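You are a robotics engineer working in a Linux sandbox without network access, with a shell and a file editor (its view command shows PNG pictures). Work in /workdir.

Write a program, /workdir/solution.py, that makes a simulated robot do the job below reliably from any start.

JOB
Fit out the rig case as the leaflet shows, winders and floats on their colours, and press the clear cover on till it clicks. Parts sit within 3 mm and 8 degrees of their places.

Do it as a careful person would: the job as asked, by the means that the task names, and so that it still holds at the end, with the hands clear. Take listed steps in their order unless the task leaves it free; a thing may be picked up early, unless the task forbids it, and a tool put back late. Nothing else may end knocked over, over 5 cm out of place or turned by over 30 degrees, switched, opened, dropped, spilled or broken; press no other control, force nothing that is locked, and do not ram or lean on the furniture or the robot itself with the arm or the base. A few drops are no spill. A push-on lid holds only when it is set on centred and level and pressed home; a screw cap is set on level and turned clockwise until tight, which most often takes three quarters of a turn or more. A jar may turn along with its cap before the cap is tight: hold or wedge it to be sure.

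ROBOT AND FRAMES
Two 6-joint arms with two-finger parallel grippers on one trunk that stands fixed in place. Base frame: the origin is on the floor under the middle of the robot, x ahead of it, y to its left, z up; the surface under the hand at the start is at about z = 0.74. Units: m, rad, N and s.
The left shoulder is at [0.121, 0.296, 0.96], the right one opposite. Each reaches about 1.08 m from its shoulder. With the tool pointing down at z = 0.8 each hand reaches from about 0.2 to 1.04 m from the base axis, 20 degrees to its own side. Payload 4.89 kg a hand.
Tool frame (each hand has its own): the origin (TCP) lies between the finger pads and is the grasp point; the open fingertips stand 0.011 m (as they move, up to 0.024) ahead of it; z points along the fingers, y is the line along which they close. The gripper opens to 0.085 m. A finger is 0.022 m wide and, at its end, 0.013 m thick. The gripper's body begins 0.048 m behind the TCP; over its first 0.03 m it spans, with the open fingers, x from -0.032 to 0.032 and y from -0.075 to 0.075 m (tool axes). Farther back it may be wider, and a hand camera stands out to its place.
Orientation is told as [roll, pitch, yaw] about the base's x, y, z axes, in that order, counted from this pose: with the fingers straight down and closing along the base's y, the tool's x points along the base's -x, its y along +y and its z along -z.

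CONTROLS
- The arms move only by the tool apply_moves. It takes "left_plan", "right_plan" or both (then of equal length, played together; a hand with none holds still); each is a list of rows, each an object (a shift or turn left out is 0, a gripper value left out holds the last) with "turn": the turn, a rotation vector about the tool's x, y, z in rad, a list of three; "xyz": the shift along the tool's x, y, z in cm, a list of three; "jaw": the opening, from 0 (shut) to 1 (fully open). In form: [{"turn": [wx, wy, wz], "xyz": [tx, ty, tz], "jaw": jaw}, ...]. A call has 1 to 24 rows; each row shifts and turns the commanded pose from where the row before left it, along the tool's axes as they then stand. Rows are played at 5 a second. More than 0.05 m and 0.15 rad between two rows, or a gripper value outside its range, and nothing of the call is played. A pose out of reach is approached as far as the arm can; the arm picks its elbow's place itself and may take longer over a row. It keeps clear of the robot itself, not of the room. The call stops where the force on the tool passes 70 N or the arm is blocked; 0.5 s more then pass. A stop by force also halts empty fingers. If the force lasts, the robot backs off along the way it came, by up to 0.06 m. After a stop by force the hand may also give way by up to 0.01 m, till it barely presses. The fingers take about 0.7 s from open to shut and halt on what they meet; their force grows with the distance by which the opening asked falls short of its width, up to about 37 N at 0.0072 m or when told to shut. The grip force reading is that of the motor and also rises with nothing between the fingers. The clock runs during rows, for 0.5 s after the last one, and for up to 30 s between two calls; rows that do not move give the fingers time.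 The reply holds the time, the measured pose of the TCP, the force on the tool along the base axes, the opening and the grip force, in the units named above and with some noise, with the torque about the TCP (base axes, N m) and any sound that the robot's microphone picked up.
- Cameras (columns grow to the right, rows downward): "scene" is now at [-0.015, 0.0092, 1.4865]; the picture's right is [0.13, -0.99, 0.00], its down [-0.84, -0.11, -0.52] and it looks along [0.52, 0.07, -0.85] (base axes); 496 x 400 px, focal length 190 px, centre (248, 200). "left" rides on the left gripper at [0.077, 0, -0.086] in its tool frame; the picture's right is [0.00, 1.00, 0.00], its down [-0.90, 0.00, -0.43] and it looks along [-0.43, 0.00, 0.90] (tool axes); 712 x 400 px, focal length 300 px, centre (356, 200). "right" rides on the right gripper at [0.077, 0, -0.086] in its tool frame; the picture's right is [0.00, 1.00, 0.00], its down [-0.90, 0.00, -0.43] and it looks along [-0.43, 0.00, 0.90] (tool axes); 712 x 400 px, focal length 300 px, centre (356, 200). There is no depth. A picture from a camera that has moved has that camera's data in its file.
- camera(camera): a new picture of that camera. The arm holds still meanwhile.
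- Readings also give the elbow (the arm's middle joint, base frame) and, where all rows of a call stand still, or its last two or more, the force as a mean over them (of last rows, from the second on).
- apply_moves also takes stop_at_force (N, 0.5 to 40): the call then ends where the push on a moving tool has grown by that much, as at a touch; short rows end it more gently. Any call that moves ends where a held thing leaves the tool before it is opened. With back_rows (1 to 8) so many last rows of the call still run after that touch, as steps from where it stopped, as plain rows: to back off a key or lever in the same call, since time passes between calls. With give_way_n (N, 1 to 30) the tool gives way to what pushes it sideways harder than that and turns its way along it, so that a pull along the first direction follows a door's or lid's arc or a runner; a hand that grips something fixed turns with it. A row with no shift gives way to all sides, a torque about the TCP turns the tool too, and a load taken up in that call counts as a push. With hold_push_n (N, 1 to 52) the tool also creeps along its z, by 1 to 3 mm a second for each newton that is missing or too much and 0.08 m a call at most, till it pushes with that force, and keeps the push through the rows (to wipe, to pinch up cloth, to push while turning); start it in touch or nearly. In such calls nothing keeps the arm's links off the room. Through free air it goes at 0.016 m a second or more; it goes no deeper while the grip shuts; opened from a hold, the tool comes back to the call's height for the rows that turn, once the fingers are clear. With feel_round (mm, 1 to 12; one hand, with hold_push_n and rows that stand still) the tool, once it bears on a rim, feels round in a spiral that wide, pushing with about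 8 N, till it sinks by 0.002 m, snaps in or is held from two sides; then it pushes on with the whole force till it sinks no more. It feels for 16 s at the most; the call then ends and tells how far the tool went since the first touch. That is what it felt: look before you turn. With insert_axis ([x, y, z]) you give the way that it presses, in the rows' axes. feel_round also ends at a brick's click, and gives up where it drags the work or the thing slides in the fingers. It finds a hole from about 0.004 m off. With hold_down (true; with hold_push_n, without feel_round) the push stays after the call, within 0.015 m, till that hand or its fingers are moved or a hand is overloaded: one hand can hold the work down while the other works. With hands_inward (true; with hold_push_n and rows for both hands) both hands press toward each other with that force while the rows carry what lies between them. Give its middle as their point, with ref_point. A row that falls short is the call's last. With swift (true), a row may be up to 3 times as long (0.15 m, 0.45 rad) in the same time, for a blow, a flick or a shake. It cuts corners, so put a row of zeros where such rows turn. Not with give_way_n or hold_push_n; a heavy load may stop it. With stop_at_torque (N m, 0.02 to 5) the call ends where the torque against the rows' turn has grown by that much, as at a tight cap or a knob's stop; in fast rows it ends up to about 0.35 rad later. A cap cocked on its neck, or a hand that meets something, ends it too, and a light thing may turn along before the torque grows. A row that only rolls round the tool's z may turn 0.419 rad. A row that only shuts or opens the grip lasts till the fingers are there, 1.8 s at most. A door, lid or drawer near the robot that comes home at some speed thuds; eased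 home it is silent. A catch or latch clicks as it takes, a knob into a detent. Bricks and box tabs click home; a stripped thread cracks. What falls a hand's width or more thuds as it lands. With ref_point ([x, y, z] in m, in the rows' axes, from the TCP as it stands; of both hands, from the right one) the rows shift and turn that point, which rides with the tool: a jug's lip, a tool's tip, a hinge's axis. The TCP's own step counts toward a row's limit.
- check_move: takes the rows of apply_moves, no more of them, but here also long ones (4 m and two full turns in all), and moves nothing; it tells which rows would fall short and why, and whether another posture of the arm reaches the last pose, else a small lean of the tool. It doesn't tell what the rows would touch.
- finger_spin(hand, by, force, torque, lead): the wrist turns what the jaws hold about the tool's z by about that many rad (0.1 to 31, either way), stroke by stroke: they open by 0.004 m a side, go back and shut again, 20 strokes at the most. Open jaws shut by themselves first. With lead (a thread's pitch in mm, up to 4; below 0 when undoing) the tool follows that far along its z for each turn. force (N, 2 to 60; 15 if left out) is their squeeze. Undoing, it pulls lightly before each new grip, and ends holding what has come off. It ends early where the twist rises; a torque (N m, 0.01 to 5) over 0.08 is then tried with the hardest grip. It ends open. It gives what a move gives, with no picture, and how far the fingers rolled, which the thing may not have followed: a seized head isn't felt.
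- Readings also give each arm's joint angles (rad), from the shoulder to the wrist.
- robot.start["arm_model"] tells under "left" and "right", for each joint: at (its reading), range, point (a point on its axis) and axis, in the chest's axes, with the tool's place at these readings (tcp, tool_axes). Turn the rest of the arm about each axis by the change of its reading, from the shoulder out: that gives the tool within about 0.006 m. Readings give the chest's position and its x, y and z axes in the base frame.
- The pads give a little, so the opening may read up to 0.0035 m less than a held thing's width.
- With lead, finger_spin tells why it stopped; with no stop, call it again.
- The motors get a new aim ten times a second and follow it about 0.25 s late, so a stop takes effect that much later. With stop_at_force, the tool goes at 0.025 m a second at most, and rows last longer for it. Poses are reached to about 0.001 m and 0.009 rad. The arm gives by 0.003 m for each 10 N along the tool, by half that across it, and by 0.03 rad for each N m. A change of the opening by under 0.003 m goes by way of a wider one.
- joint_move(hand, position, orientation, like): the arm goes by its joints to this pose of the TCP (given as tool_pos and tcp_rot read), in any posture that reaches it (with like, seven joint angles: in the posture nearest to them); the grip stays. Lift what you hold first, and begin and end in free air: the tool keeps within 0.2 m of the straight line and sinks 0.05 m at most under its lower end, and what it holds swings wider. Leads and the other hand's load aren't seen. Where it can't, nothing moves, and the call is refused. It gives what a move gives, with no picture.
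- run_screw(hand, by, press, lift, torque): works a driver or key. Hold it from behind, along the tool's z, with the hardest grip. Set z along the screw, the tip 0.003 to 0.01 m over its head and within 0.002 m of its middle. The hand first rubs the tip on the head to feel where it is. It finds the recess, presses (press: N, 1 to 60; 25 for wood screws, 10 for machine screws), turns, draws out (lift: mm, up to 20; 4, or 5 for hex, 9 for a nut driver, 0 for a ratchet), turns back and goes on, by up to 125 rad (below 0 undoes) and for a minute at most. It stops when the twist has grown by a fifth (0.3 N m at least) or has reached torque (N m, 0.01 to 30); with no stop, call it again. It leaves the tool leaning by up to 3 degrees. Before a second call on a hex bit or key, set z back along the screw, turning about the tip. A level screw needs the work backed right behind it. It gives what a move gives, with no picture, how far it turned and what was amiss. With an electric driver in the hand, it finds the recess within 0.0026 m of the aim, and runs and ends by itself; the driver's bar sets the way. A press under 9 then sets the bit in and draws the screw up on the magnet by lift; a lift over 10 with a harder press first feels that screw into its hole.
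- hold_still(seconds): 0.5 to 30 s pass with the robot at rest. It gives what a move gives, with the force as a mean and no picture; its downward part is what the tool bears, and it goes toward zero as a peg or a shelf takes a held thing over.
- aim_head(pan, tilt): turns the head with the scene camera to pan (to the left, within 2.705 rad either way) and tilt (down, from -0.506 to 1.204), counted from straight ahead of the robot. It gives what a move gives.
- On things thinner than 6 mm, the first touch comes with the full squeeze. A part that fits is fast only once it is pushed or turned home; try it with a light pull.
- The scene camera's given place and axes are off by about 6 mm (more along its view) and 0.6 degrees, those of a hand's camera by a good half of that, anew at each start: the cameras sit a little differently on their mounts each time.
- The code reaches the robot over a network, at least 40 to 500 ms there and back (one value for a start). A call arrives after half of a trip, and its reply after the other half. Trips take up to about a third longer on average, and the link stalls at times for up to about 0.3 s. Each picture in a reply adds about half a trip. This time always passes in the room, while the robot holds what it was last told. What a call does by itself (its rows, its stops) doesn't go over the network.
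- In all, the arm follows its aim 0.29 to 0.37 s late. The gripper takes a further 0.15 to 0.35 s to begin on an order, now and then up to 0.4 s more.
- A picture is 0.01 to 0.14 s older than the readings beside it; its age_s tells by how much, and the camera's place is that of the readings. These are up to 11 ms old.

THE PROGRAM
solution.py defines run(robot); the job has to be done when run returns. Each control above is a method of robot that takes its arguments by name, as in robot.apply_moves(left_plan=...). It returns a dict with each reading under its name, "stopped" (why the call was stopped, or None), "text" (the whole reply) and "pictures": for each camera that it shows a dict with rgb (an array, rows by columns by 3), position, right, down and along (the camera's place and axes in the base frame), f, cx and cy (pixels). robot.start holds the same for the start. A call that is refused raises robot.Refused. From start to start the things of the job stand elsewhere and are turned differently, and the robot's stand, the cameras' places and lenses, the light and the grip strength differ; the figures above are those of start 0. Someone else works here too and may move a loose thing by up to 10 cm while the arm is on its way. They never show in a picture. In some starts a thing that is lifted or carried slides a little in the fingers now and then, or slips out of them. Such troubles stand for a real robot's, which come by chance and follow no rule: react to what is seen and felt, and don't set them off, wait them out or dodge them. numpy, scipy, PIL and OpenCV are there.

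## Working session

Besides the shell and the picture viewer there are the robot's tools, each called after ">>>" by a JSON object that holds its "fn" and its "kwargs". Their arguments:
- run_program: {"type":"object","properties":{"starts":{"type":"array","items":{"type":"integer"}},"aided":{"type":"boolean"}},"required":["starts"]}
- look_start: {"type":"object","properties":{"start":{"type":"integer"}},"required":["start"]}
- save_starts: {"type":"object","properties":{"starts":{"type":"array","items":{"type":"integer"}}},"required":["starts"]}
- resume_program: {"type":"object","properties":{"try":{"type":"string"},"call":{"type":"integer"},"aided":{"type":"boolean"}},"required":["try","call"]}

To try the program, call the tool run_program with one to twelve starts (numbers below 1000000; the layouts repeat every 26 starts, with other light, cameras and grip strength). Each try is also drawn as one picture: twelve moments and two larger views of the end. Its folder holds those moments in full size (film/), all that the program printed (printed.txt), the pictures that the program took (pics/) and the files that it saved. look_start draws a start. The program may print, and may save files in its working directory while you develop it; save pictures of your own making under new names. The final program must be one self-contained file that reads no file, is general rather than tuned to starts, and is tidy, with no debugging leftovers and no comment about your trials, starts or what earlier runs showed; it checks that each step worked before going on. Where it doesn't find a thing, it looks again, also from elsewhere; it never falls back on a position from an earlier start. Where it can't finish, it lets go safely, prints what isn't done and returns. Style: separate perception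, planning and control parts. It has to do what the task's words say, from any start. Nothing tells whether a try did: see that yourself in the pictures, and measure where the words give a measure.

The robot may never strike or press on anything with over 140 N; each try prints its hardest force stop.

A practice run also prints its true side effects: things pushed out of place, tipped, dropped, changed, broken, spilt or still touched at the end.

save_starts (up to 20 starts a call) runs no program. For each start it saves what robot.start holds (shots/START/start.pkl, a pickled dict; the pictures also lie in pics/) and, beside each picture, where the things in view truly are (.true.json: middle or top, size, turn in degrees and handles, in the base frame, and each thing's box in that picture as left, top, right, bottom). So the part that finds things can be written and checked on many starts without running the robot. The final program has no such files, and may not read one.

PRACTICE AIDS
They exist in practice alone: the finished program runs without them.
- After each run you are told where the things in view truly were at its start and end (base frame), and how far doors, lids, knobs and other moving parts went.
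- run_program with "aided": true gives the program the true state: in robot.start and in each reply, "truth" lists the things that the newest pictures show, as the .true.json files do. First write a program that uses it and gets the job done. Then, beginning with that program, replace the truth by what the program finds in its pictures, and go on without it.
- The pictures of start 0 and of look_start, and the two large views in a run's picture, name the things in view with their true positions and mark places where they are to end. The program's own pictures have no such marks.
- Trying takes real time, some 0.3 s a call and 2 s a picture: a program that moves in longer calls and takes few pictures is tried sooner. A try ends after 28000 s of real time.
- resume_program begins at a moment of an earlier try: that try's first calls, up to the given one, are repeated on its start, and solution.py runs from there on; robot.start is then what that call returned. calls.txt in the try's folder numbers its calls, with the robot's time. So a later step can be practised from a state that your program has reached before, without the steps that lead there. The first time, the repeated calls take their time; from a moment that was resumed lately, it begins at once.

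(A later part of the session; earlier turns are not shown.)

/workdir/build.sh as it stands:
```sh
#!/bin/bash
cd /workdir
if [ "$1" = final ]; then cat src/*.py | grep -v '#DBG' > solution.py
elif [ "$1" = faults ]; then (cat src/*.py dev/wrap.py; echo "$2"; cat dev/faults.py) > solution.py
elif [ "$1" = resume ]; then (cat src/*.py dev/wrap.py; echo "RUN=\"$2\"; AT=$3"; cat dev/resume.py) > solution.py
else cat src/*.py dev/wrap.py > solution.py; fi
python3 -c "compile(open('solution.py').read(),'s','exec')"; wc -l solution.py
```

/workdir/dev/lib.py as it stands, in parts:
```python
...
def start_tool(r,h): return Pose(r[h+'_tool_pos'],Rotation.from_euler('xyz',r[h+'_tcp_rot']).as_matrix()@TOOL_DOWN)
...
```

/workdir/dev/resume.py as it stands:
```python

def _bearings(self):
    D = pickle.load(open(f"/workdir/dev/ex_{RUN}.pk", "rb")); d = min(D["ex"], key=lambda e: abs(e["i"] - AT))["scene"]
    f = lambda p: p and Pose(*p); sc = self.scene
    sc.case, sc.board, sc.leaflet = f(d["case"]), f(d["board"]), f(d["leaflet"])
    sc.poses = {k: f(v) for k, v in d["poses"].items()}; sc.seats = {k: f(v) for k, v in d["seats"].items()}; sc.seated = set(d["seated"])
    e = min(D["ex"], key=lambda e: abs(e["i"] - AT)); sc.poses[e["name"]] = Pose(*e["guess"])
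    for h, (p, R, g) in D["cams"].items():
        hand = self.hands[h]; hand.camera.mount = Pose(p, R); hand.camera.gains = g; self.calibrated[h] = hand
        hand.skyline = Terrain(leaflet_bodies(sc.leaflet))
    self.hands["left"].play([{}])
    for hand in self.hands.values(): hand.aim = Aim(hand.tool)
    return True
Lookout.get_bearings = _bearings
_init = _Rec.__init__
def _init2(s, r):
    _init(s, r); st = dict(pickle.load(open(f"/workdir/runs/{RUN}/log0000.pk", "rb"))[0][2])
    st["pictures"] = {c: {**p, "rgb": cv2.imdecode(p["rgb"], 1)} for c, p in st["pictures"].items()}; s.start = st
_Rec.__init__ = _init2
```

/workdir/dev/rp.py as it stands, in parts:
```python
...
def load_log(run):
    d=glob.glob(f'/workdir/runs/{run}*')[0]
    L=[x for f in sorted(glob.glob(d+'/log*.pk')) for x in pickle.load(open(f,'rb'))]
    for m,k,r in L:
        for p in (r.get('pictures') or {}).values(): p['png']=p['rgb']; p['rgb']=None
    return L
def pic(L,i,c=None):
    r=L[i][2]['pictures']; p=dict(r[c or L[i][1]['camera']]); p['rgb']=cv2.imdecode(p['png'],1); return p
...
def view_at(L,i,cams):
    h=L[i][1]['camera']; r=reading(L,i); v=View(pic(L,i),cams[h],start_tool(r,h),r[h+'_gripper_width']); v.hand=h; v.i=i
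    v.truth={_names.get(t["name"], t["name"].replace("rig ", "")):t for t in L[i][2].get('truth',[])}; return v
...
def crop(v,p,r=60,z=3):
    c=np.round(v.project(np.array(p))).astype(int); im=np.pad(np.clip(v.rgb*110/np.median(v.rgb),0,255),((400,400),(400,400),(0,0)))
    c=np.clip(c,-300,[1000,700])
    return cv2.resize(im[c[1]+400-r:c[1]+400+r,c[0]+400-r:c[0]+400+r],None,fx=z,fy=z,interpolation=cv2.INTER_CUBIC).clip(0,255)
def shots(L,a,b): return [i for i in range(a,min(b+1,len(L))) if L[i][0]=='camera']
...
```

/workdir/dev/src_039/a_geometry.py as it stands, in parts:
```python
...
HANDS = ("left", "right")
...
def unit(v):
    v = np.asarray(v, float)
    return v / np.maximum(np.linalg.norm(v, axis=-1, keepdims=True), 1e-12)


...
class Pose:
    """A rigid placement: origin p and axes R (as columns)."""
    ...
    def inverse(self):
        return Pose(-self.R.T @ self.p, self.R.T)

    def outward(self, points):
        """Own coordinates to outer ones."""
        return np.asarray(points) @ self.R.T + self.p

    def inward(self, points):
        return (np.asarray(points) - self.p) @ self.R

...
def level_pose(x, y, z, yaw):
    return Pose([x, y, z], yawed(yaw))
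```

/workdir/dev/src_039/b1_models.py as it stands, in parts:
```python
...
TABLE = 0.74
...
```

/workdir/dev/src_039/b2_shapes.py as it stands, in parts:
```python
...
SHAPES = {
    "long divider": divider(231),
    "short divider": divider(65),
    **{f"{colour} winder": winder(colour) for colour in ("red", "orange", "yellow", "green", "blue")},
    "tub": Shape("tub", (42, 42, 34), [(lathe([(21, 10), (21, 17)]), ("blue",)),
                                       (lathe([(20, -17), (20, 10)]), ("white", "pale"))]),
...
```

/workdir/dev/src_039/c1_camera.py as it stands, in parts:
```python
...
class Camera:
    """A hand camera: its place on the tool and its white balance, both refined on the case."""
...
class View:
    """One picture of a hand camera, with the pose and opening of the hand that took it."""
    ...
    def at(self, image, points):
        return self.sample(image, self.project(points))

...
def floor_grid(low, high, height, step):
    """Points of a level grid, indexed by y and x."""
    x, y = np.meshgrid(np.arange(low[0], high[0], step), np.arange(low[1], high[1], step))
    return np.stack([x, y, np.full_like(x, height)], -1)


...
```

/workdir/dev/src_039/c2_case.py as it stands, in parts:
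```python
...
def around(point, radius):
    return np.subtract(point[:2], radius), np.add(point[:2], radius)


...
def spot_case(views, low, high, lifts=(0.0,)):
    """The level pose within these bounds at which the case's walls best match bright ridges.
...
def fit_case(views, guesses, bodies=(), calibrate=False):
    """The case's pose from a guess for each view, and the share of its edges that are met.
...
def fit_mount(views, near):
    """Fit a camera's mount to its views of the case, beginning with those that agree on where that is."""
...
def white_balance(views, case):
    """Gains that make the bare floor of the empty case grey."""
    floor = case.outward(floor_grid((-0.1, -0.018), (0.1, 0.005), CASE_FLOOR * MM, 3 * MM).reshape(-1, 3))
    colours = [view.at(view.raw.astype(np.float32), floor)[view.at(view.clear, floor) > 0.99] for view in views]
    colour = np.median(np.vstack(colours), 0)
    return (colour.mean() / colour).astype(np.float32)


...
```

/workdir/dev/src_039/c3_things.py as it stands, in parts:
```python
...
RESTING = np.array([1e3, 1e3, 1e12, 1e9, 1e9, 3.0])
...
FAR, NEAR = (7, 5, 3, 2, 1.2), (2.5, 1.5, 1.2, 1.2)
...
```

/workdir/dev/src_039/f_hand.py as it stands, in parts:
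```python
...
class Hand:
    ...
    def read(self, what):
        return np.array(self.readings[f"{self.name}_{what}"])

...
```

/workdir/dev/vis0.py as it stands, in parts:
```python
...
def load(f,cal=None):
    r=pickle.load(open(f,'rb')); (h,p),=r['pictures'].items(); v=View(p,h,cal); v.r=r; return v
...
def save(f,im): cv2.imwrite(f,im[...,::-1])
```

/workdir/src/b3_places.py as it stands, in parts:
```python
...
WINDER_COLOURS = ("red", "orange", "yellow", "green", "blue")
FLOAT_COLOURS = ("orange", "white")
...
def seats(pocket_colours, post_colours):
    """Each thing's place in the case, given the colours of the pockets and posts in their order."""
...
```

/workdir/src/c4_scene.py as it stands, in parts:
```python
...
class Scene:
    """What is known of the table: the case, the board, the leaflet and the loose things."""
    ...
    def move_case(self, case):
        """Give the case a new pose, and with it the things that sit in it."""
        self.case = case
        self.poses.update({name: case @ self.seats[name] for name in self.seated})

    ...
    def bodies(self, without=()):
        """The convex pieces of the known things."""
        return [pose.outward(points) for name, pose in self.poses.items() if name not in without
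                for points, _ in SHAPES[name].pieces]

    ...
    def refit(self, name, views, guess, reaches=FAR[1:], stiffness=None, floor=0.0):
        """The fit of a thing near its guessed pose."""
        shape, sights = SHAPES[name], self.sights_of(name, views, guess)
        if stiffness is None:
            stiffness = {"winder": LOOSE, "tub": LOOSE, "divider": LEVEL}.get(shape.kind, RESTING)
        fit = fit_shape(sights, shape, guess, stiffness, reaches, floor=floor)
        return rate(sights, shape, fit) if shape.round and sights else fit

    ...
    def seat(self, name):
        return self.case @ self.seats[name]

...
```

>>> {"fn": "run_program", "kwargs": {"starts": [420,423], "aided": true}}

```text
start 420: the program ran to its end; ended at 331 s after 201 calls; force stops 0; side effects: none; picture: runs/040_start420/film.png
truly, at the start (base frame, m): rig case middle [0.434, -0.268, 0.752], turned -89.0 degrees; long divider middle [0.54, 0.095, 0.77], turned -90.0 degrees; short divider middle [0.415, 0.165, 0.77], turned -90.0 degrees; red rig winder middle [0.749, -0.074, 0.766], turned 166.0 degrees; orange rig winder middle [0.729, 0.017, 0.766], turned 45.0 degrees; yellow rig winder middle [0.449, 0.261, 0.775], turned 155.0 degrees; green rig winder middle [0.708, -0.079, 0.748], turned 77.0 degrees; blue rig winder middle [0.571, -0.071, 0.775], turned 49.0 degrees; spare hook tub middle [0.478, -0.067, 0.766], turned 78.0 degrees; small sinker middle [0.588, 0.283, 0.747], turned -178.0 degrees; medium sinker middle [0.623, 0.244, 0.769], turned 38.0 degrees; large sinker middle [0.419, 0.093, 0.771], turned -119.0 degrees; orange float middle [0.385, 0.197, 0.776], turned 80.0 degrees; white float middle [0.694, 0.118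, 0.767], turned 30.0 degrees; clear cover middle [0.647, -0.246, 0.782], turned 88.0 degrees; case parts board middle [0.52, 0.095, 0.753], turned -90.0 degrees
truly, at the end (base frame, m): rig case middle [0.434, -0.268, 0.752], turned -89.0 degrees; long divider middle [0.54, 0.095, 0.77], turned -90.0 degrees; short divider middle [0.415, 0.165, 0.77], turned -90.0 degrees; red rig winder middle [0.42, -0.01, 0.775], turned -135.0 degrees; orange rig winder middle [0.729, 0.017, 0.766], turned 45.0 degrees; yellow rig winder middle [0.449, 0.261, 0.775], turned 155.0 degrees; green rig winder middle [0.641, -0.085, 0.754], turned -90.0 degrees; blue rig winder middle [0.571, -0.071, 0.775], turned 49.0 degrees; spare hook tub middle [0.478, -0.067, 0.766], turned 78.0 degrees; small sinker middle [0.588, 0.283, 0.747], turned -178.0 degrees; medium sinker middle [0.623, 0.244, 0.769], turned 38.0 degrees; large sinker middle [0.419, 0.093, 0.771], turned -118.0 degrees; orange float middle [0.385, 0.197, 0.776], turned 80.0 degrees; white float middle [0.694, 0.118, 0.767], turned 30.0 degrees; clear cover middle [0.647, -0.246, 0.782], turned 88.0 degrees
green winder: dropped for practice
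green winder: it can't be found
Not in place: long divider, short divider, red winder, orange winder, yellow winder, green winder, blue winder, tub, small sinker, medium sinker, large sinker, orange float, white float, cover

start 423: the program ran to its end; ended at 274 s after 173 calls; force stops 0; side effects: none; picture: runs/040_start423/film.png
truly, at the start (base frame, m): rig case middle [0.345, -0.235, 0.752], turned -85.0 degrees; long divider middle [0.44, 0.095, 0.77], turned -90.0 degrees; short divider middle [0.315, 0.165, 0.77], turned -90.0 degrees; red rig winder middle [0.498, -0.051, 0.775], turned -85.0 degrees; orange rig winder middle [0.481, 0.149, 0.775], turned -176.0 degrees; yellow rig winder middle [0.654, 0.222, 0.766], turned -64.0 degrees; green rig winder middle [0.533, 0.236, 0.775], turned -63.0 degrees; blue rig winder middle [0.375, 0.129, 0.775], turned -5.0 degrees; spare hook tub middle [0.27, 0.01, 0.763], turned -132.0 degrees; small sinker middle [0.61, 0.032, 0.758], turned 107.0 degrees; medium sinker middle [0.37, -0.071, 0.769], turned -82.0 degrees; large sinker middle [0.615, -0.028, 0.762], turned -11.0 degrees; orange float middle [0.251, 0.113, 0.767], turned 140.0 degrees; white float middle [0.473, 0.248, 0.776], turned -28.0 degrees; clear cover middle [0.58, -0.267, 0.782], turned -107.0 degrees; case leaflet middle [0.808, -0.141, 0.873], turned -91.0 degrees
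truly, at the end (base frame, m): rig case middle [0.345, -0.235, 0.752], turned -85.0 degrees; long divider middle [0.44, 0.095, 0.77], turned -90.0 degrees; short divider middle [0.315, 0.165, 0.77], turned -90.0 degrees; red rig winder middle [0.498, -0.051, 0.775], turned -85.0 degrees; orange rig winder middle [0.481, 0.149, 0.775], turned -176.0 degrees; yellow rig winder middle [0.654, 0.222, 0.766], turned -64.0 degrees; green rig winder middle [0.533, 0.236, 0.775], turned -63.0 degrees; blue rig winder middle [0.375, 0.129, 0.775], turned -5.0 degrees; spare hook tub middle [0.27, 0.01, 0.763], turned -132.0 degrees; small sinker middle [0.61, 0.032, 0.758], turned 107.0 degrees; medium sinker middle [0.37, -0.071, 0.769], turned -82.0 degrees; large sinker middle [0.306, -0.223, 0.767], turned -6.0 degrees; orange float middle [0.251, 0.113, 0.767], turned 140.0 degrees; white float middle [0.473, 0.248, 0.776], turned -28.0 degrees; clear cover middle [0.581, -0.267, 0.782], turned -107.0 degrees
large sinker: dropped for practice
Not in place: long divider, short divider, red winder, orange winder, yellow winder, green winder, blue winder, tub, small sinker, medium sinker, orange float, white float, cover
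```

```bash
cd /workdir && for s in 420 423; do echo == $s; sed -n '/DROP/,$p' runs/040_start$s/log.txt | grep -v "tumbled.*none" | cut -c1-150 | head -30; done
cat > /tmp/q3.py <<'E'
exec(open('/workdir/dev/rp.py').read())
from PIL import Image
L=load_log('040_start420'); idx=shots(L,0,len(L))[-16:]; r=L[0][2]
cams={h:Camera(pic(L,0,h),start_tool(r,h)) for h in HANDS}
V=[view_at(L,i,cams) for i in idx]; print(idx)
ims=[crop(v,[0.641,-0.085,0.754],70,1) for v in V]
Image.fromarray(np.vstack([np.hstack(ims[:8]),np.hstack(ims[8:])]).astype(np.uint8)).save('/workdir/v/a.png')
E
./build.sh >/dev/null; python3 /tmp/q3.py
```

```text
== 420
  [146] DROP cover green winder
  [148] lost green winder 0.00 at [ 610.1 -222.7  886.4] tilt 176.9 yaw 156.4 | err [ -30.9 -137.7  132.4] true tilt 92 yaw -90.0
green winder: dropped for practice
  [155] examine green winder none
  [187] case case 0.93 at [ 433.7 -267.4  740. ] tilt 0.0 yaw -88.6 | err [ -0.3   0.6 -12. ] true tilt 0 yaw -89.0
  [199] case case 0.92 at [ 433.6 -267.7  740. ] tilt 0.0 yaw -88.6 | err [ -0.4   0.3 -12. ] true tilt 0 yaw -89.0
green winder: it can't be found
Not in place: long divider, short divider, red winder, orange winder, yellow winder, green winder, blue winder, tub, small sinker, medium sinker, larg
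 cpu 52
== 423
  [95] DROP cover large sinker
  [97] lost large sinker 0.00 at [ 545.6 -246.6  875.7] tilt 177.9 yaw 158.4 | err [-16.4   8.4  57.7] true tilt 43 yaw -2.0
large sinker: dropped for practice
  [104] examine large sinker none
  [115] sighted large sinker 0.19 at [ 410.9 -288.   767. ] tilt 0.0 yaw -2.7 | err [-151.1  -33.   -51. ] true tilt 43 yaw -2.0
  [124] sighted large sinker 0.53 at [ 563.9 -257.5  807. ] tilt 90.0 yaw -167.7 | err [  1.9  -2.5 -11. ] true tilt 43 yaw -2.0
  [130] examine large sinker 0.80 at [ 563.  -255.   819.3] tilt 40.6 yaw -72.9 | err [ 1.  -0.   1.3] true tilt 43 yaw -2.0
   plan right 8.6 2.0 refused 0
  [136] confirm large sinker 0.54 at [ 562.8 -255.1  819.3] tilt 40.6 yaw -75.1 | err [ 0.8 -0.1  1.3] true tilt 43 yaw -2.0
   width 0.0219 0.022 40.7
  [139] gripped large sinker 0.00 at [ 563.  -254.9  819.4] tilt 40.6 yaw -5.0 | err [1.  0.1 1.4] true tilt 43 yaw -2.0
   set down [0.37 0.29 1.09]
  [152] examine large sinker 0.70 at [ 469.6 -169.8  762. ] tilt 0.0 yaw -1.9 | err [-0.4  0.2 -0. ] true tilt 0 yaw 2.0
   plan right 4.2 0.0 refused 0
  [158] confirm large sinker 0.51 at [ 469.5 -169.7  762. ] tilt 0.0 yaw 1.1 | err [-0.5  0.3 -0. ] true tilt 0 yaw 2.0
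   width 0.0217 0.022 41.0
  [161] gripped large sinker 0.00 at [ 469.3 -168.8  762. ] tilt 0.0 yaw 13.1 | err [-0.7  0.2  0. ] true tilt 1 yaw 2.0
  [164] held large sinker 0.00 at [ 306.4 -223.9  853.6] tilt 0.3 yaw 5.3 | err [-0.6  0.1 -0.4] true tilt 1 yaw -6.0
  [165] case case 0.94 at [ 344.9 -234.9  740. ] tilt 0.0 yaw -84.9 | err [ -0.1   0.1 -12. ] true tilt 0 yaw -85.0
  [166] held large sinker 0.00 at [ 306.3 -223.1  788.6] tilt 0.3 yaw 5.3 | err [ 0.3 -0.1  0.6] true tilt 1 yaw -6.0
  [167] case case 0.95 at [ 345.4 -234.9  740. ] tilt 0.0 yaw -84.9 | err [  0.4   0.1 -12. ] true tilt 0 yaw -85.0
   thread False [0. 0. 0.] [0.   0.15 0.  ] [-0.7 -0.3  0. ]
  [171] case case 0.96 at [ 345.1 -234.7  740. ] tilt 0.0 yaw -84.9 | err [  0.1   0.3 -12. ] true tilt 0 yaw -85.0
   eye large sinker [True]
Not in place: long divider, short divider, red winder, orange winder, yellow winder, green winder, blue winder, tub, small sinker, medium sinker, oran
 cpu 48
[152, 155, 158, 163, 166, 169, 172, 175, 178, 181, 184, 187, 190, 193, 196, 199]
```

View /workdir/v/a.png

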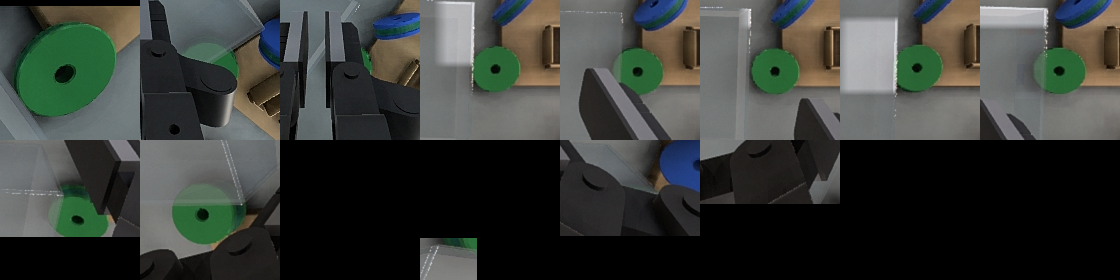

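```bash
cd /workdir && ./build.sh final && python3 dev/unused.py; cp solution.py dev/final_041.py; rm -rf dev/src_041; cp -r src dev/src_041; grep -cE "DBG|note\(|FAULTS|open\(|truth" solution.py; head -22 solution.py
```

```text
2560 solution.py
global run 2552
long []
0
import functools
import itertools

import cv2
import numpy as np
from scipy.spatial.transform import Rotation

MM = 1e-3
UP = np.array([0.0, 0.0, 1.0])
TOOL_DOWN = np.diag([-1.0, 1.0, -1.0])
HANDS = ("left", "right")


# ---------------------------------------------------------------- geometry

def unit(v):
    v = np.asarray(v, float)
    return v / np.maximum(np.linalg.norm(v, axis=-1, keepdims=True), 1e-12)


def wrap(angle):
    return (angle + np.pi) % (2 * np.pi) - np.pi
```

>>> {"fn": "run_program", "kwargs": {"starts": [395,396]}}

```text
start 395: the program ran to its end; ended at 891 s after 610 calls; force stops 0; side effects: none; picture: runs/041_start395/film.png
truly, at the start (base frame, m): rig case middle [0.293, -0.236, 0.752], turned -87.0 degrees; long divider middle [0.39, 0.145, 0.77], turned -90.0 degrees; short divider middle [0.265, 0.215, 0.77], turned -90.0 degrees; red rig winder middle [0.279, 0.274, 0.775], turned -102.0 degrees; orange rig winder middle [0.434, 0.217, 0.775], turned 107.0 degrees; yellow rig winder middle [0.36, 0.337, 0.766], turned -76.0 degrees; green rig winder middle [0.463, -0.012, 0.775], turned 122.0 degrees; blue rig winder middle [0.204, 0.288, 0.766], turned 28.0 degrees; spare hook tub middle [0.22, 0.169, 0.763], turned 93.0 degrees; medium sinker middle [0.268, -0.014, 0.769], turned -61.0 degrees; large sinker middle [0.473, 0.12, 0.771], turned 64.0 degrees; orange float middle [0.544, -0.027, 0.767], turned 133.0 degrees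; white float middle [0.335, 0.129, 0.776], turned -109.0 degrees; clear cover middle [0.489, -0.222, 0.782], turned -87.0 degrees; case leaflet middle [0.719, 0.025, 0.873], turned -92.0 degrees; red beaded hook middle [0.459, -0.512, 0.756], turned -76.0 degrees
truly, at the end (base frame, m): rig case middle [0.293, -0.235, 0.752], turned -87.0 degrees; long divider middle [0.293, -0.235, 0.766], turned -86.0 degrees; short divider middle [0.259, -0.255, 0.766], turned 4.0 degrees; red rig winder middle [0.323, -0.136, 0.771], turned -87.0 degrees; orange rig winder middle [0.325, -0.17, 0.771], turned 94.0 degrees; yellow rig winder middle [0.327, -0.204, 0.771], turned -87.0 degrees; green rig winder middle [0.329, -0.238, 0.771], turned 93.0 degrees; blue rig winder middle [0.332, -0.271, 0.771], turned 93.0 degrees; spare hook tub middle [0.334, -0.32, 0.762], turned 38.0 degrees; small sinker middle [0.249, -0.145, 0.763], turned 110.0 degrees; medium sinker middle [0.252, -0.182, 0.765], turned -67.0 degrees; large sinker middle [0.254, -0.223, 0.767], turned 31.0 degrees; orange float middle [0.258, -0.287, 0.772], turned 78.0 degrees; white float middle [0.26, -0.329, 0.772], turned -164.0 degrees; clear cover middle [0.293, -0.235, 0.794], turned -87.0 degrees
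tub: it slipped out of the fingers
large sinker: the grip had the wrong width
The rig case is fitted out and closed.

start 396: the program ran to its end; ended at 1220 s after 702 calls; force stops 0; side effects: none; picture: runs/041_start396/film.png
truly, at the start (base frame, m): rig case middle [0.304, -0.284, 0.752], turned -105.0 degrees; long divider middle [0.39, 0.095, 0.77], turned -90.0 degrees; short divider middle [0.265, 0.165, 0.77], turned -90.0 degrees; red rig winder middle [0.267, 0.011, 0.775], turned -118.0 degrees; orange rig winder middle [0.358, -0.046, 0.775], turned 162.0 degrees; yellow rig winder middle [0.587, 0.255, 0.766], turned 103.0 degrees; green rig winder middle [0.564, -0.093, 0.766], turned -87.0 degrees; blue rig winder middle [0.587, 0.019, 0.766], turned -138.0 degrees; spare hook tub middle [0.281, -0.066, 0.766], turned 23.0 degrees; medium sinker middle [0.353, 0.289, 0.76], turned -165.0 degrees; large sinker middle [0.503, -0.029, 0.771], turned -51.0 degrees; orange float middle [0.254, 0.245, 0.776], turned -17.0 degrees; white float middle [0.199, 0.183, 0.767], turned -171.0 degrees; clear cover middle [0.532, -0.283, 0.782], turned -77.0 degrees; case leaflet middle [0.763, -0.102, 0.873], turned -89.0 degrees; case parts board middle [0.37, 0.095, 0.753], turned -90.0 degrees
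truly, at the end (base frame, m): rig case middle [0.303, -0.283, 0.752], turned -104.0 degrees; long divider middle [0.303, -0.283, 0.766], turned -104.0 degrees; short divider middle [0.265, -0.291, 0.766], turned -15.0 degrees; red rig winder middle [0.363, -0.198, 0.771], turned -105.0 degrees; orange rig winder middle [0.354, -0.23, 0.771], turned -105.0 degrees; yellow rig winder middle [0.344, -0.264, 0.771], turned 76.0 degrees; green rig winder middle [0.337, -0.297, 0.771], turned -104.0 degrees; blue rig winder middle [0.328, -0.329, 0.771], turned -104.0 degrees; spare hook tub middle [0.317, -0.377, 0.762], turned 30.0 degrees; small sinker middle [0.289, -0.183, 0.763], turned -14.0 degrees; medium sinker middle [0.28, -0.218, 0.765], turned 88.0 degrees; large sinker middle [0.27, -0.258, 0.767], turned -87.0 degrees; orange float middle [0.254, -0.322, 0.772], turned 64.0 degrees; white float middle [0.243, -0.362, 0.772], turned -128.0 degrees; clear cover middle [0.303, -0.283, 0.794], turned -104.0 degrees
long divider: it slipped out of the fingers
short divider: it slipped out of the fingers
green winder: it doesn't go into its place
The rig case is fitted out and closed.
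```

```bash
cd /workdir && cmp solution.py dev/final_041.py && echo "solution.py is the tidy build" && cat dev/endcheck.py | head -30
```

```text
solution.py is the tidy build
# rows: start; case x y yaw; then x y [yaw] of long, short, 5 winders, tub, 3 sinkers, 2 floats, cover (mm)
import sys, numpy as np
names='long short red orange yellow green blue tub small medium large ofloat wfloat cover'.split()
want=[(0,0),(19,-36)]+[(-97+34*k,36) for k in range(5)]+[(87,36),(-93.1,-38),(-56,-38),(-15,-38),(50,-38),(92,-38),(0,0)]
for line in sys.stdin:
    if not line.strip(): continue
    s,c,*parts=line.split(';'); cx,cy,yaw=map(float,c.split())
    P=[list(map(float,p.split())) for p in parts]
    def err(dy):
        a=np.radians(yaw+dy); R=np.array([[np.cos(a),np.sin(a)],[-np.sin(a),np.cos(a)]])
        return [np.linalg.norm(R@(np.array(p[:2])-[cx,cy])-w) if p else 0 for p,w in zip(P,want)]
    e=min((err(d) for d in np.linspace(-.5,.5,11)),key=lambda e:np.sum(np.square(e)))
    t=[abs((p[2]-yaw-(90 if n=='short' else 0)+90)%180-90) for n,p in zip(names,P) if len(p)>2]
    print(s,'worst %.1f mm (%s)'%(max(e),names[int(np.argmax(e))]),'turn %.0f deg'%max(t),'missing',[n for n,p in zip(names,P) if not p])
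```

>>> {"fn": "run_program", "kwargs": {"starts": [397,398,373,374]}}

```text
start 397: the program ran to its end; ended at 912 s after 503 calls; force stops 0; side effects: none; picture: runs/042_start397/film.png
truly, at the start (base frame, m): rig case middle [0.345, -0.235, 0.752], turned -85.0 degrees; long divider middle [0.44, 0.095, 0.77], turned -90.0 degrees; short divider middle [0.315, 0.165, 0.77], turned -90.0 degrees; red rig winder middle [0.498, -0.051, 0.775], turned -85.0 degrees; orange rig winder middle [0.481, 0.149, 0.775], turned -176.0 degrees; yellow rig winder middle [0.654, 0.222, 0.766], turned -64.0 degrees; green rig winder middle [0.533, 0.236, 0.775], turned -63.0 degrees; blue rig winder middle [0.375, 0.129, 0.775], turned -5.0 degrees; spare hook tub middle [0.27, 0.009, 0.763], turned -132.0 degrees; small sinker middle [0.61, 0.031, 0.758], turned 107.0 degrees; large sinker middle [0.615, -0.029, 0.762], turned -11.0 degrees; orange float middle [0.251, 0.113, 0.767], turned 140.0 degrees; white float middle [0.473, 0.248, 0.776], turned -28.0 degrees; clear cover middle [0.58, -0.267, 0.782], turned -107.0 degrees; case parts board middle [0.42, 0.095, 0.753], turned -90.0 degrees; case leaflet middle [0.808, -0.141, 0.873], turned -91.0 degrees
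truly, at the end (base frame, m): rig case middle [0.347, -0.234, 0.752], turned -85.0 degrees; long divider middle [0.347, -0.233, 0.766], turned -85.0 degrees; short divider middle [0.315, -0.254, 0.766], turned -175.0 degrees; red rig winder middle [0.374, -0.134, 0.771], turned -85.0 degrees; orange rig winder middle [0.378, -0.168, 0.771], turned 95.0 degrees; yellow rig winder middle [0.381, -0.202, 0.771], turned -85.0 degrees; green rig winder middle [0.383, -0.236, 0.771], turned -85.0 degrees; blue rig winder middle [0.386, -0.27, 0.771], turned -85.0 degrees; spare hook tub middle [0.39, -0.317, 0.762], turned -116.0 degrees; small sinker middle [0.301, -0.144, 0.763], turned 71.0 degrees; medium sinker middle [0.305, -0.181, 0.765], turned -118.0 degrees; large sinker middle [0.309, -0.222, 0.767], turned -36.0 degrees; orange float middle [0.314, -0.286, 0.772], turned 96.0 degrees; white float middle [0.317, -0.328, 0.772], turned -74.0 degrees; clear cover middle [0.347, -0.234, 0.794], turned -85.0 degrees
The rig case is fitted out and closed.

start 398: the program ran to its end; ended at 931 s after 537 calls; force stops 0; side effects: none; picture: runs/042_start398/film.png
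truly, at the start (base frame, m): rig case middle [0.453, -0.217, 0.752], turned 90.0 degrees; long divider middle [0.54, 0.195, 0.77], turned -90.0 degrees; short divider middle [0.415, 0.265, 0.77], turned -90.0 degrees; red rig winder middle [0.373, 0.388, 0.766], turned 118.0 degrees; orange rig winder middle [0.498, 0.174, 0.775], turned 84.0 degrees; yellow rig winder middle [0.728, -0.002, 0.766], turned -31.0 degrees; green rig winder middle [0.449, 0.318, 0.775], turned -26.0 degrees; blue rig winder middle [0.763, 0.295, 0.766], turned 34.0 degrees; spare hook tub middle [0.362, 0.129, 0.762], turned -56.0 degrees; small sinker middle [0.521, 0.399, 0.758], turned -124.0 degrees; medium sinker middle [0.389, 0.253, 0.769], turned 15.0 degrees; large sinker middle [0.352, 0.082, 0.751], turned -102.0 degrees; orange float middle [0.492, -0.017, 0.767], turned 113.0 degrees; white float middle [0.601, 0.352, 0.776], turned -177.0 degrees; clear cover middle [0.644, -0.192, 0.782], turned -96.0 degrees; case leaflet middle [0.877, 0.016, 0.873], turned -88.0 degrees
truly, at the end (base frame, m): rig case middle [0.452, -0.218, 0.752], turned 90.0 degrees; long divider middle [0.452, -0.218, 0.766], turned -90.0 degrees; short divider middle [0.487, -0.2, 0.766], turned -180.0 degrees; red rig winder middle [0.416, -0.316, 0.771], turned 90.0 degrees; orange rig winder middle [0.416, -0.282, 0.771], turned 90.0 degrees; yellow rig winder middle [0.416, -0.247, 0.771], turned -90.0 degrees; green rig winder middle [0.416, -0.213, 0.771], turned -90.0 degrees; blue rig winder middle [0.415, -0.18, 0.771], turned 90.0 degrees; spare hook tub middle [0.414, -0.131, 0.762], turned -73.0 degrees; medium sinker middle [0.491, -0.274, 0.765], turned -33.0 degrees;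 large sinker middle [0.49, -0.232, 0.767], turned -1.0 degrees; orange float middle [0.49, -0.168, 0.772], turned 57.0 degrees; white float middle [0.49, -0.126, 0.772], turned 135.0 degrees; clear cover middle [0.452, -0.218, 0.794], turned -90.0 degrees
The rig case is fitted out and closed.

start 373: the program ran to its end; ended at 942 s after 591 calls; force stops 0; side effects: none; picture: runs/042_start373/film.png
truly, at the start (base frame, m): rig case middle [0.348, -0.313, 0.752], turned -99.0 degrees; long divider middle [0.44, 0.095, 0.77], turned -90.0 degrees; short divider middle [0.315, 0.165, 0.77], turned -90.0 degrees; red rig winder middle [0.423, 0.281, 0.766], turned -84.0 degrees; orange rig winder middle [0.602, 0.087, 0.766], turned 75.0 degrees; yellow rig winder middle [0.303, 0.087, 0.775], turned -169.0 degrees; green rig winder middle [0.281, -0.073, 0.775], turned -119.0 degrees; blue rig winder middle [0.617, 0.258, 0.748], turned -167.0 degrees; spare hook tub middle [0.605, -0.021, 0.757], turned -102.0 degrees; medium sinker middle [0.595, 0.028, 0.76], turned -92.0 degrees; large sinker middle [0.617, 0.183, 0.762], turned -62.0 degrees; orange float middle [0.453, 0.24, 0.776], turned -73.0 degrees; white float middle [0.613, -0.105, 0.767], turned 142.0 degrees; clear cover middle [0.55, -0.303, 0.782], turned -95.0 degrees; case leaflet middle [0.783, -0.099, 0.873], turned -96.0 degrees; case parts board middle [0.42, 0.095, 0.753], turned -90.0 degrees
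truly, at the end (base frame, m): rig case middle [0.348, -0.311, 0.752], turned -99.0 degrees; long divider middle [0.348, -0.311, 0.766], turned -99.0 degrees; short divider middle [0.31, -0.323, 0.766], turned -8.0 degrees; red rig winder middle [0.398, -0.221, 0.771], turned -99.0 degrees; orange rig winder middle [0.392, -0.254, 0.771], turned 81.0 degrees; yellow rig winder middle [0.387, -0.287, 0.771], turned -98.0 degrees; green rig winder middle [0.383, -0.321, 0.771], turned -98.0 degrees; blue rig winder middle [0.378, -0.355, 0.771], turned 81.0 degrees; spare hook tub middle [0.371, -0.403, 0.762], turned -115.0 degrees; small sinker middle [0.325, -0.213, 0.763], turned 2.0 degrees; medium sinker middle [0.318, -0.25, 0.765], turned -155.0 degrees; large sinker middle [0.313, -0.29, 0.767], turned -113.0 degrees; orange float middle [0.302, -0.354, 0.772], turned -157.0 degrees; white float middle [0.297, -0.396, 0.772], turned 115.0 degrees; clear cover middle [0.348, -0.311, 0.794], turned -99.0 degrees
medium sinker: it slipped out of the fingers
large sinker: it slipped out of the fingers
The rig case is fitted out and closed.

start 374: the program ran to its end; ended at 850 s after 517 calls; force stops 0; side effects: none; picture: runs/042_start374/film.png
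truly, at the start (base frame, m): rig case middle [0.41, -0.26, 0.752], turned -96.0 degrees; long divider middle [0.49, 0.095, 0.77], turned -90.0 degrees; short divider middle [0.365, 0.165, 0.77], turned -90.0 degrees; red rig winder middle [0.296, -0.148, 0.766], turned -6.0 degrees; orange rig winder middle [0.429, 0.187, 0.775], turned 98.0 degrees; yellow rig winder middle [0.665, 0.211, 0.766], turned -85.0 degrees; green rig winder middle [0.334, 0.246, 0.775], turned 19.0 degrees; blue rig winder middle [0.317, -0.012, 0.766], turned -12.0 degrees; spare hook tub middle [0.365, 0.025, 0.766], turned -90.0 degrees; large sinker middle [0.403, 0.277, 0.762], turned -41.0 degrees; orange float middle [0.357, 0.101, 0.776], turned -41.0 degrees; white float middle [0.307, 0.095, 0.767], turned -121.0 degrees; clear cover middle [0.601, -0.365, 0.782], turned -93.0 degrees; red beaded hook middle [0.559, -0.562, 0.756], turned -76.0 degrees; case parts board middle [0.47, 0.095, 0.753], turned -90.0 degrees; case leaflet middle [0.821, -0.191, 0.873], turned -95.0 degrees
truly, at the end (base frame, m): rig case middle [0.41, -0.258, 0.752], turned -96.0 degrees; long divider middle [0.41, -0.257, 0.766], turned -96.0 degrees; short divider middle [0.373, -0.272, 0.766], turned 174.0 degrees; red rig winder middle [0.455, -0.165, 0.771], turned -96.0 degrees; orange rig winder middle [0.452, -0.198, 0.771], turned 85.0 degrees; yellow rig winder middle [0.448, -0.232, 0.771], turned -96.0 degrees; green rig winder middle [0.445, -0.267, 0.771], turned -96.0 degrees; blue rig winder middle [0.442, -0.3, 0.771], turned -96.0 degrees; spare hook tub middle [0.437, -0.348, 0.762], turned -130.0 degrees; small sinker middle [0.381, -0.161, 0.763], turned 59.0 degrees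; medium sinker middle [0.378, -0.198, 0.765], turned -40.0 degrees; large sinker middle [0.374, -0.239, 0.767], turned -40.0 degrees; orange float middle [0.368, -0.304, 0.772], turned -17.0 degrees; white float middle [0.363, -0.345, 0.772], turned 142.0 degrees; clear cover middle [0.41, -0.258, 0.794], turned -96.0 degrees
The rig case is fitted out and closed.
```

```bash
cd /workdir && python3 dev/endcheck.py <<'E'
378;295 -296 -79;295 -296 -79;264 -320 -169;313 -194 101;319 -228 101;326 -261 101;331 -295 101;339 -328 101;347 -374;240 -212;247 -249;255 -289;267 -353;275 -393;295 -296 -79
385;355 -200 -85;356 -199 -85;322 -220 -175;382 -100 95;385 -134 -85;388 -168 95;391 -201 95;395 -235 95;399 -282;309 -110;313 -147;316 -188;322 -253;325 -295;355 -199 -85
393;395 -156 -85;395 -156 -85;361 -177 -175;423 -57 -85;426 -90 95;429 -125 95;431 -158 95;434 -192 95;439 -240;349 -67;352 -103;356 -145;362 -210;365 -252;395 -156 -85
395;293 -235 -87;293 -235 -86;259 -255 4;323 -136 -87;325 -170 94;327 -204 -87;329 -238 93;332 -271 93;334 -320;249 -145;252 -182;254 -223;258 -287;260 -329;293 -235 -87
396;303 -283 -104;303 -283 -104;265 -291 -15;363 -198 -105;354 -230 -105;344 -264 76;337 -297 -104;328 -329 -104;317 -377;289 -183;280 -218;270 -258;254 -322;243 -362;303 -283 -104
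397;347 -234 -85;347 -233 -85;315 -254 -175;374 -134 -85;378 -168 95;381 -202 -85;383 -236 -85;386 -270 -85;390 -317;301 -144;305 -181;309 -222;314 -286;317 -328;347 -234 -85
398;452 -218 90;452 -218 -90;487 -200 -180;416 -316 90;416 -282 90;416 -247 -90;416 -213 -90;415 -180 90;414 -131;;491 -274;490 -232;490 -168;490 -126;452 -218 -90
373;348 -311 -99;348 -311 -99;310 -323 -8;398 -221 -99;392 -254 81;387 -287 -98;383 -321 -98;378 -355 81;371 -403;325 -213;318 -250;313 -290;302 -354;297 -396;348 -311 -99
374;410 -258 -96;410 -257 -96;373 -272 174;455 -165 -96;452 -198 85;448 -232 -96;445 -267 -96;442 -300 -96;437 -348;381 -161;378 -198;374 -239;368 -304;363 -345;410 -258 -96
E
cat dev/crop_final.py; python3 dev/crop_final.py 042_start398 0.490 -0.311 0.765 12 45
```

```text
378 worst 1.6 mm (short) turn 0 deg missing []
385 worst 2.4 mm (short) turn 0 deg missing []
393 worst 1.1 mm (yellow) turn 0 deg missing []
395 worst 1.4 mm (short) turn 1 deg missing []
396 worst 2.1 mm (short) turn 1 deg missing []
397 worst 3.0 mm (short) turn 0 deg missing []
398 worst 1.5 mm (short) turn 0 deg missing ['small']
373 worst 1.5 mm (short) turn 1 deg missing []
374 worst 1.5 mm (short) turn 1 deg missing []
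# crop_final.py RUN x y z n : crops round a point from the run's last n pictures
import sys,glob,json,numpy as np,cv2
from PIL import Image
run=sys.argv[1]; p=np.array([float(a) for a in sys.argv[2:5]]); n=int(sys.argv[5]); r=int(sys.argv[6]) if len(sys.argv)>6 else 60
ims=[]
for f in sorted(glob.glob(f'/workdir/runs/{run}/pics/*.png'),key=lambda f:int(f.split('/')[-1].split('_')[0]))[-n:]:
    j=json.load(open(f[:-4]+'.json')); j=j.get('camera',j) if isinstance(j.get('camera'),dict) else j
    d=p-np.array(j['position']); z=d@j['along']; u=j['cx']+j['f']*(d@j['right'])/z; v=j['cy']+j['f']*(d@j['down'])/z
    if not(0<u<712 and 0<v<400 and z>0): continue
    im=Image.open(f).convert('RGB').crop((int(u-r),int(v-r),int(u+r),int(v+r))).resize((240,240),Image.LANCZOS)
    im=np.array(im); cv2.putText(im,f.split('/')[-1][:3],(2,14),0,0.5,(255,255,0)); ims.append(im)
while len(ims)%5: ims.append(ims[0]*0)
Image.fromarray(np.vstack([np.hstack(ims[i:i+5]) for i in range(0,len(ims),5)])).save('/workdir/v/a.png')
```

View /workdir/v/a.png

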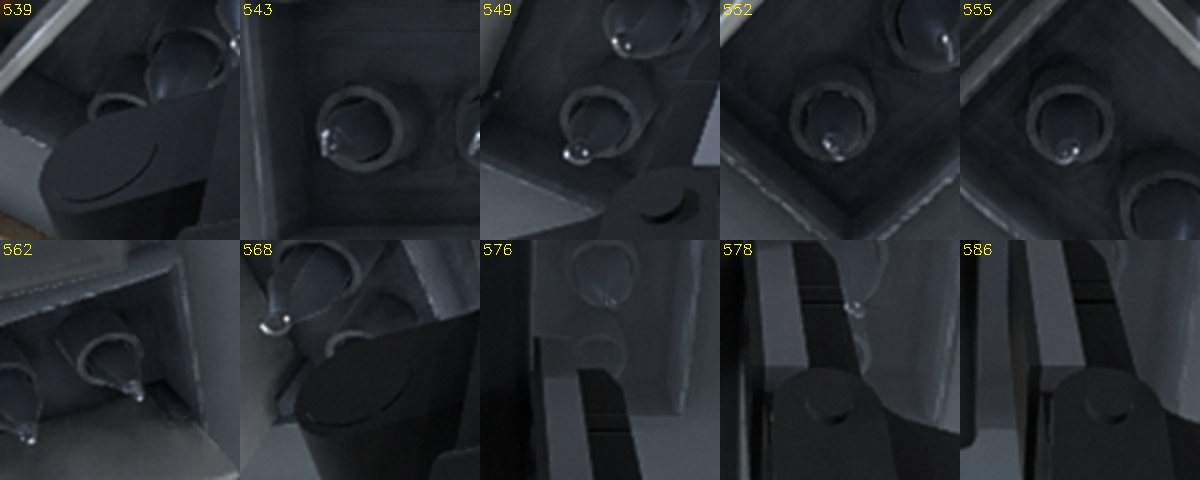

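```bash
cd /workdir && ls runs/042_start397 runs/042_start397/film start0 start0/pics | head -50; grep -rl "short divider" start0 shots/0 runs/042_start397 2>/dev/null | head; python3 - <<'E'
import json,glob
for f in glob.glob('/workdir/start0/pics/*.json')[:3]+glob.glob('/workdir/runs/042_start397/film/*.json')[-1:]:
    print(f, open(f).read()[:500].replace('\n',' '))
E
```

```text
runs/042_start397:
calls.txt
film
film.png
pics
printed.txt
solution.py

runs/042_start397/film:
00_0s.png
01_29s.png
02_74s.png
03_104s.png
04_162s.png
05_207s.png
06_296s.png
07_370s.png
08_515s.png
09_638s.png
10_839s.png
11_912s.png

start0:
pics

start0/pics:
000_left.json
000_left.png
000_right.json
000_right.png
000_scene.json
000_scene.png
shots/0/pics/000_scene.true.json
shots/0/pics/000_right.true.json
shots/0/pics/000_left.true.json
runs/042_start397/solution.py
/workdir/start0/pics/000_left.json {"position": [0.4123, 0.481, 1.1458], "right": [-0.001, 1.0, 0.0002], "down": [0.9027, 0.0009, 0.4303], "along": [0.4303, 0.0007, -0.9027], "f": 299.8, "cx": 356.0, "cy": 200.0, "age_s": 0.047}
/workdir/start0/pics/000_scene.json {"position": [-0.015, 0.0092, 1.4865], "right": [0.1289, -0.9917, 0.0], "down": [-0.8447, -0.1098, -0.5239], "along": [0.5195, 0.0675, -0.8518], "f": 189.9, "cx": 248.0, "cy": 200.0, "age_s": 0.043}
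/workdir/start0/pics/000_right.json {"position": [0.4814, -0.0449, 1.1705], "right": [-0.0014, 1.0, -0.0001], "down": [0.9024, 0.0013, 0.4309], "along": [0.4309, 0.0006, -0.9024], "f": 299.8, "cx": 356.0, "cy": 200.0, "age_s": 0.036}
```

View /workdir/runs/042_start397/film.png

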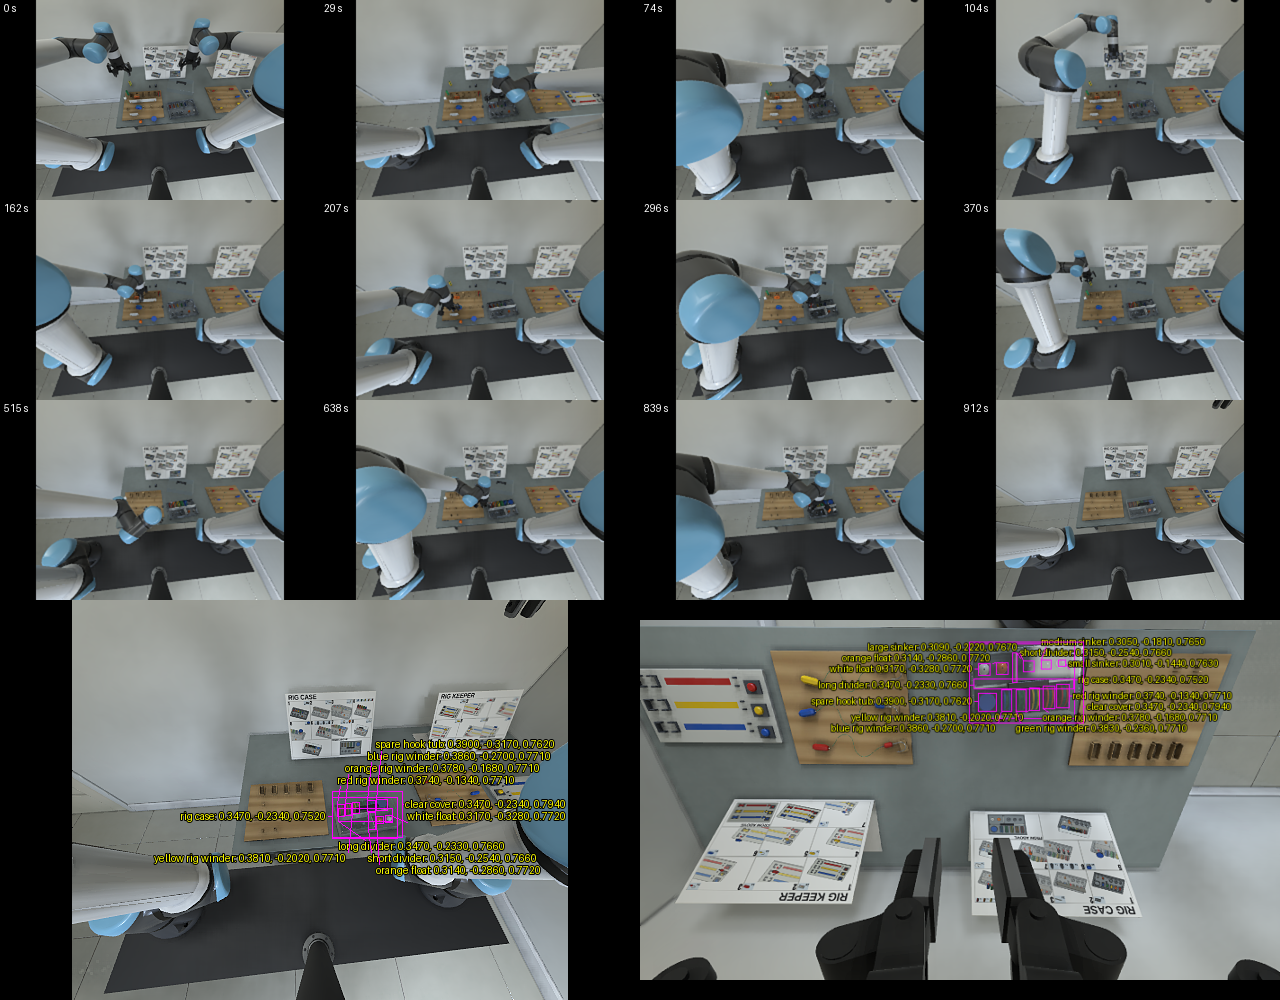

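```bash
cd /workdir && cat > /tmp/q4.py <<'E'
import glob,json,sys,numpy as np,cv2,pickle
from PIL import Image
exec(open('/workdir/dev/final_041.py').read())
run,x,y,yaw=sys.argv[1],*map(float,sys.argv[2:5])
along=unit([-0.43,0,0.9026]); right=np.array([0,1.,0]); mount=Pose([0.077,0,-0.086],np.column_stack([right,np.cross(along,right),along]))
cams={}
for h in HANDS:
    c=Camera.__new__(Camera); c.mount=c.given=mount; c.gains=np.ones(3); cams[h]=c
fs=sorted(glob.glob(f'/workdir/runs/{run}/pics/*t.png'),key=lambda f:int(f.split('/')[-1].split('_')[0]))
meta=[(f,json.load(open(f[:-4]+'.json'))) for f in fs]
def view(f,j,op):
    h=f[:-4].split('_')[-1]; R=Rotation.from_matrix(np.column_stack([j['right'],j['down'],j['along']])).as_matrix()
    v=View({**j,'rgb':np.array(Image.open(f).convert('RGB'))},cams[h],Pose(j['position'],R)@mount.inverse(),op); v.h=h; v.n=int(f.split('/')[-1].split('_')[0]); return v
g=level_pose(x,y,TABLE,np.radians(yaw))
cal=[(f,j) for f,j in meta if abs(np.linalg.norm(np.array(j['position'])-g.p)-0.235)<0.025 and np.dot(unit(g.p-j['position']),j['along'])>0.9]
for h in HANDS:
    V=[view(f,j,0.085) for f,j in cal if f.endswith(h+'.png') and int(f.split('/')[-1].split('_')[0])<75][:6]
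    case,s=fit_mount(V,g.p); cams[h].gains=white_balance(V,case)
    if h=='right': E,ec=V,case
def rect(v,case,z):
    grid=floor_grid((0.003,-0.078),(0.033,0.008),z,0.0001); im=v.at(v.rgb,case.outward(grid)); im=np.clip(im*90/np.median(im),0,255).astype(np.uint8)
    for xx in (18,): im[::8,int((xx-3)*10)]=(0,255,0)
    for yy in (-69,-2,2): im[int((yy+78)*10),::8]=(0,255,0)
    return im
ims=[rect(v,ec,0.0227) for v in (E[0],E[3])]
V=[view(f,j,0.04) for f,j in cal[-6:]]
sc=Scene(); sc.board=level_pose(0.42,0.095,TABLE,-np.pi/2); sc.seats=seats(WINDER_COLOURS,FLOAT_COLOURS); sc.seated=set(SHAPES)-{'cover'}; sc.move_case(ec)
best=[]
for v in V:
    case,s=fit_case([v],[spot_case([v],*around(g.p,0.02))],sc.bodies()); best.append((s,case,v))
s,case,_=max(best,key=lambda b:b[0]); V=[v for s2,c,v in best if s2>0.6]; case,s=fit_case(V,[case]*len(V),sc.bodies()); sc.move_case(case)
for n in ('long divider','short divider'):
    s2,p=sc.refit(n,V,sc.seat(n),FAR[1:],RESTING,floor=TABLE+0.0227); print(run,n,'views',len(V),'case %.2f fit %.2f'%(s,s2),(case.inward(p.p)*1000).round(1))
Image.fromarray(np.hstack(ims+[rect(v,case,0.047) for v in V[:2]])).save(f'/workdir/v/{sys.argv[5]}.png')
E
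(timeout 100 python3 /tmp/q4.py 042_start397 0.346 -0.2345 -85 a & timeout 100 python3 /tmp/q4.py 039_start385 0.356 -0.197 -84.5 b; wait)
```

```text
039_start385 long divider views 1 case 0.66 fit 0.71 [-0.1 -0.2 26. ]
039_start385 short divider views 1 case 0.66 fit 0.88 [ 18.2 -35.4  26. ]
042_start397 long divider views 4 case 0.74 fit 0.82 [-0.2 -0.1 26. ]
042_start397 short divider views 4 case 0.74 fit 0.85 [ 18.2 -34.1  26. ]
```

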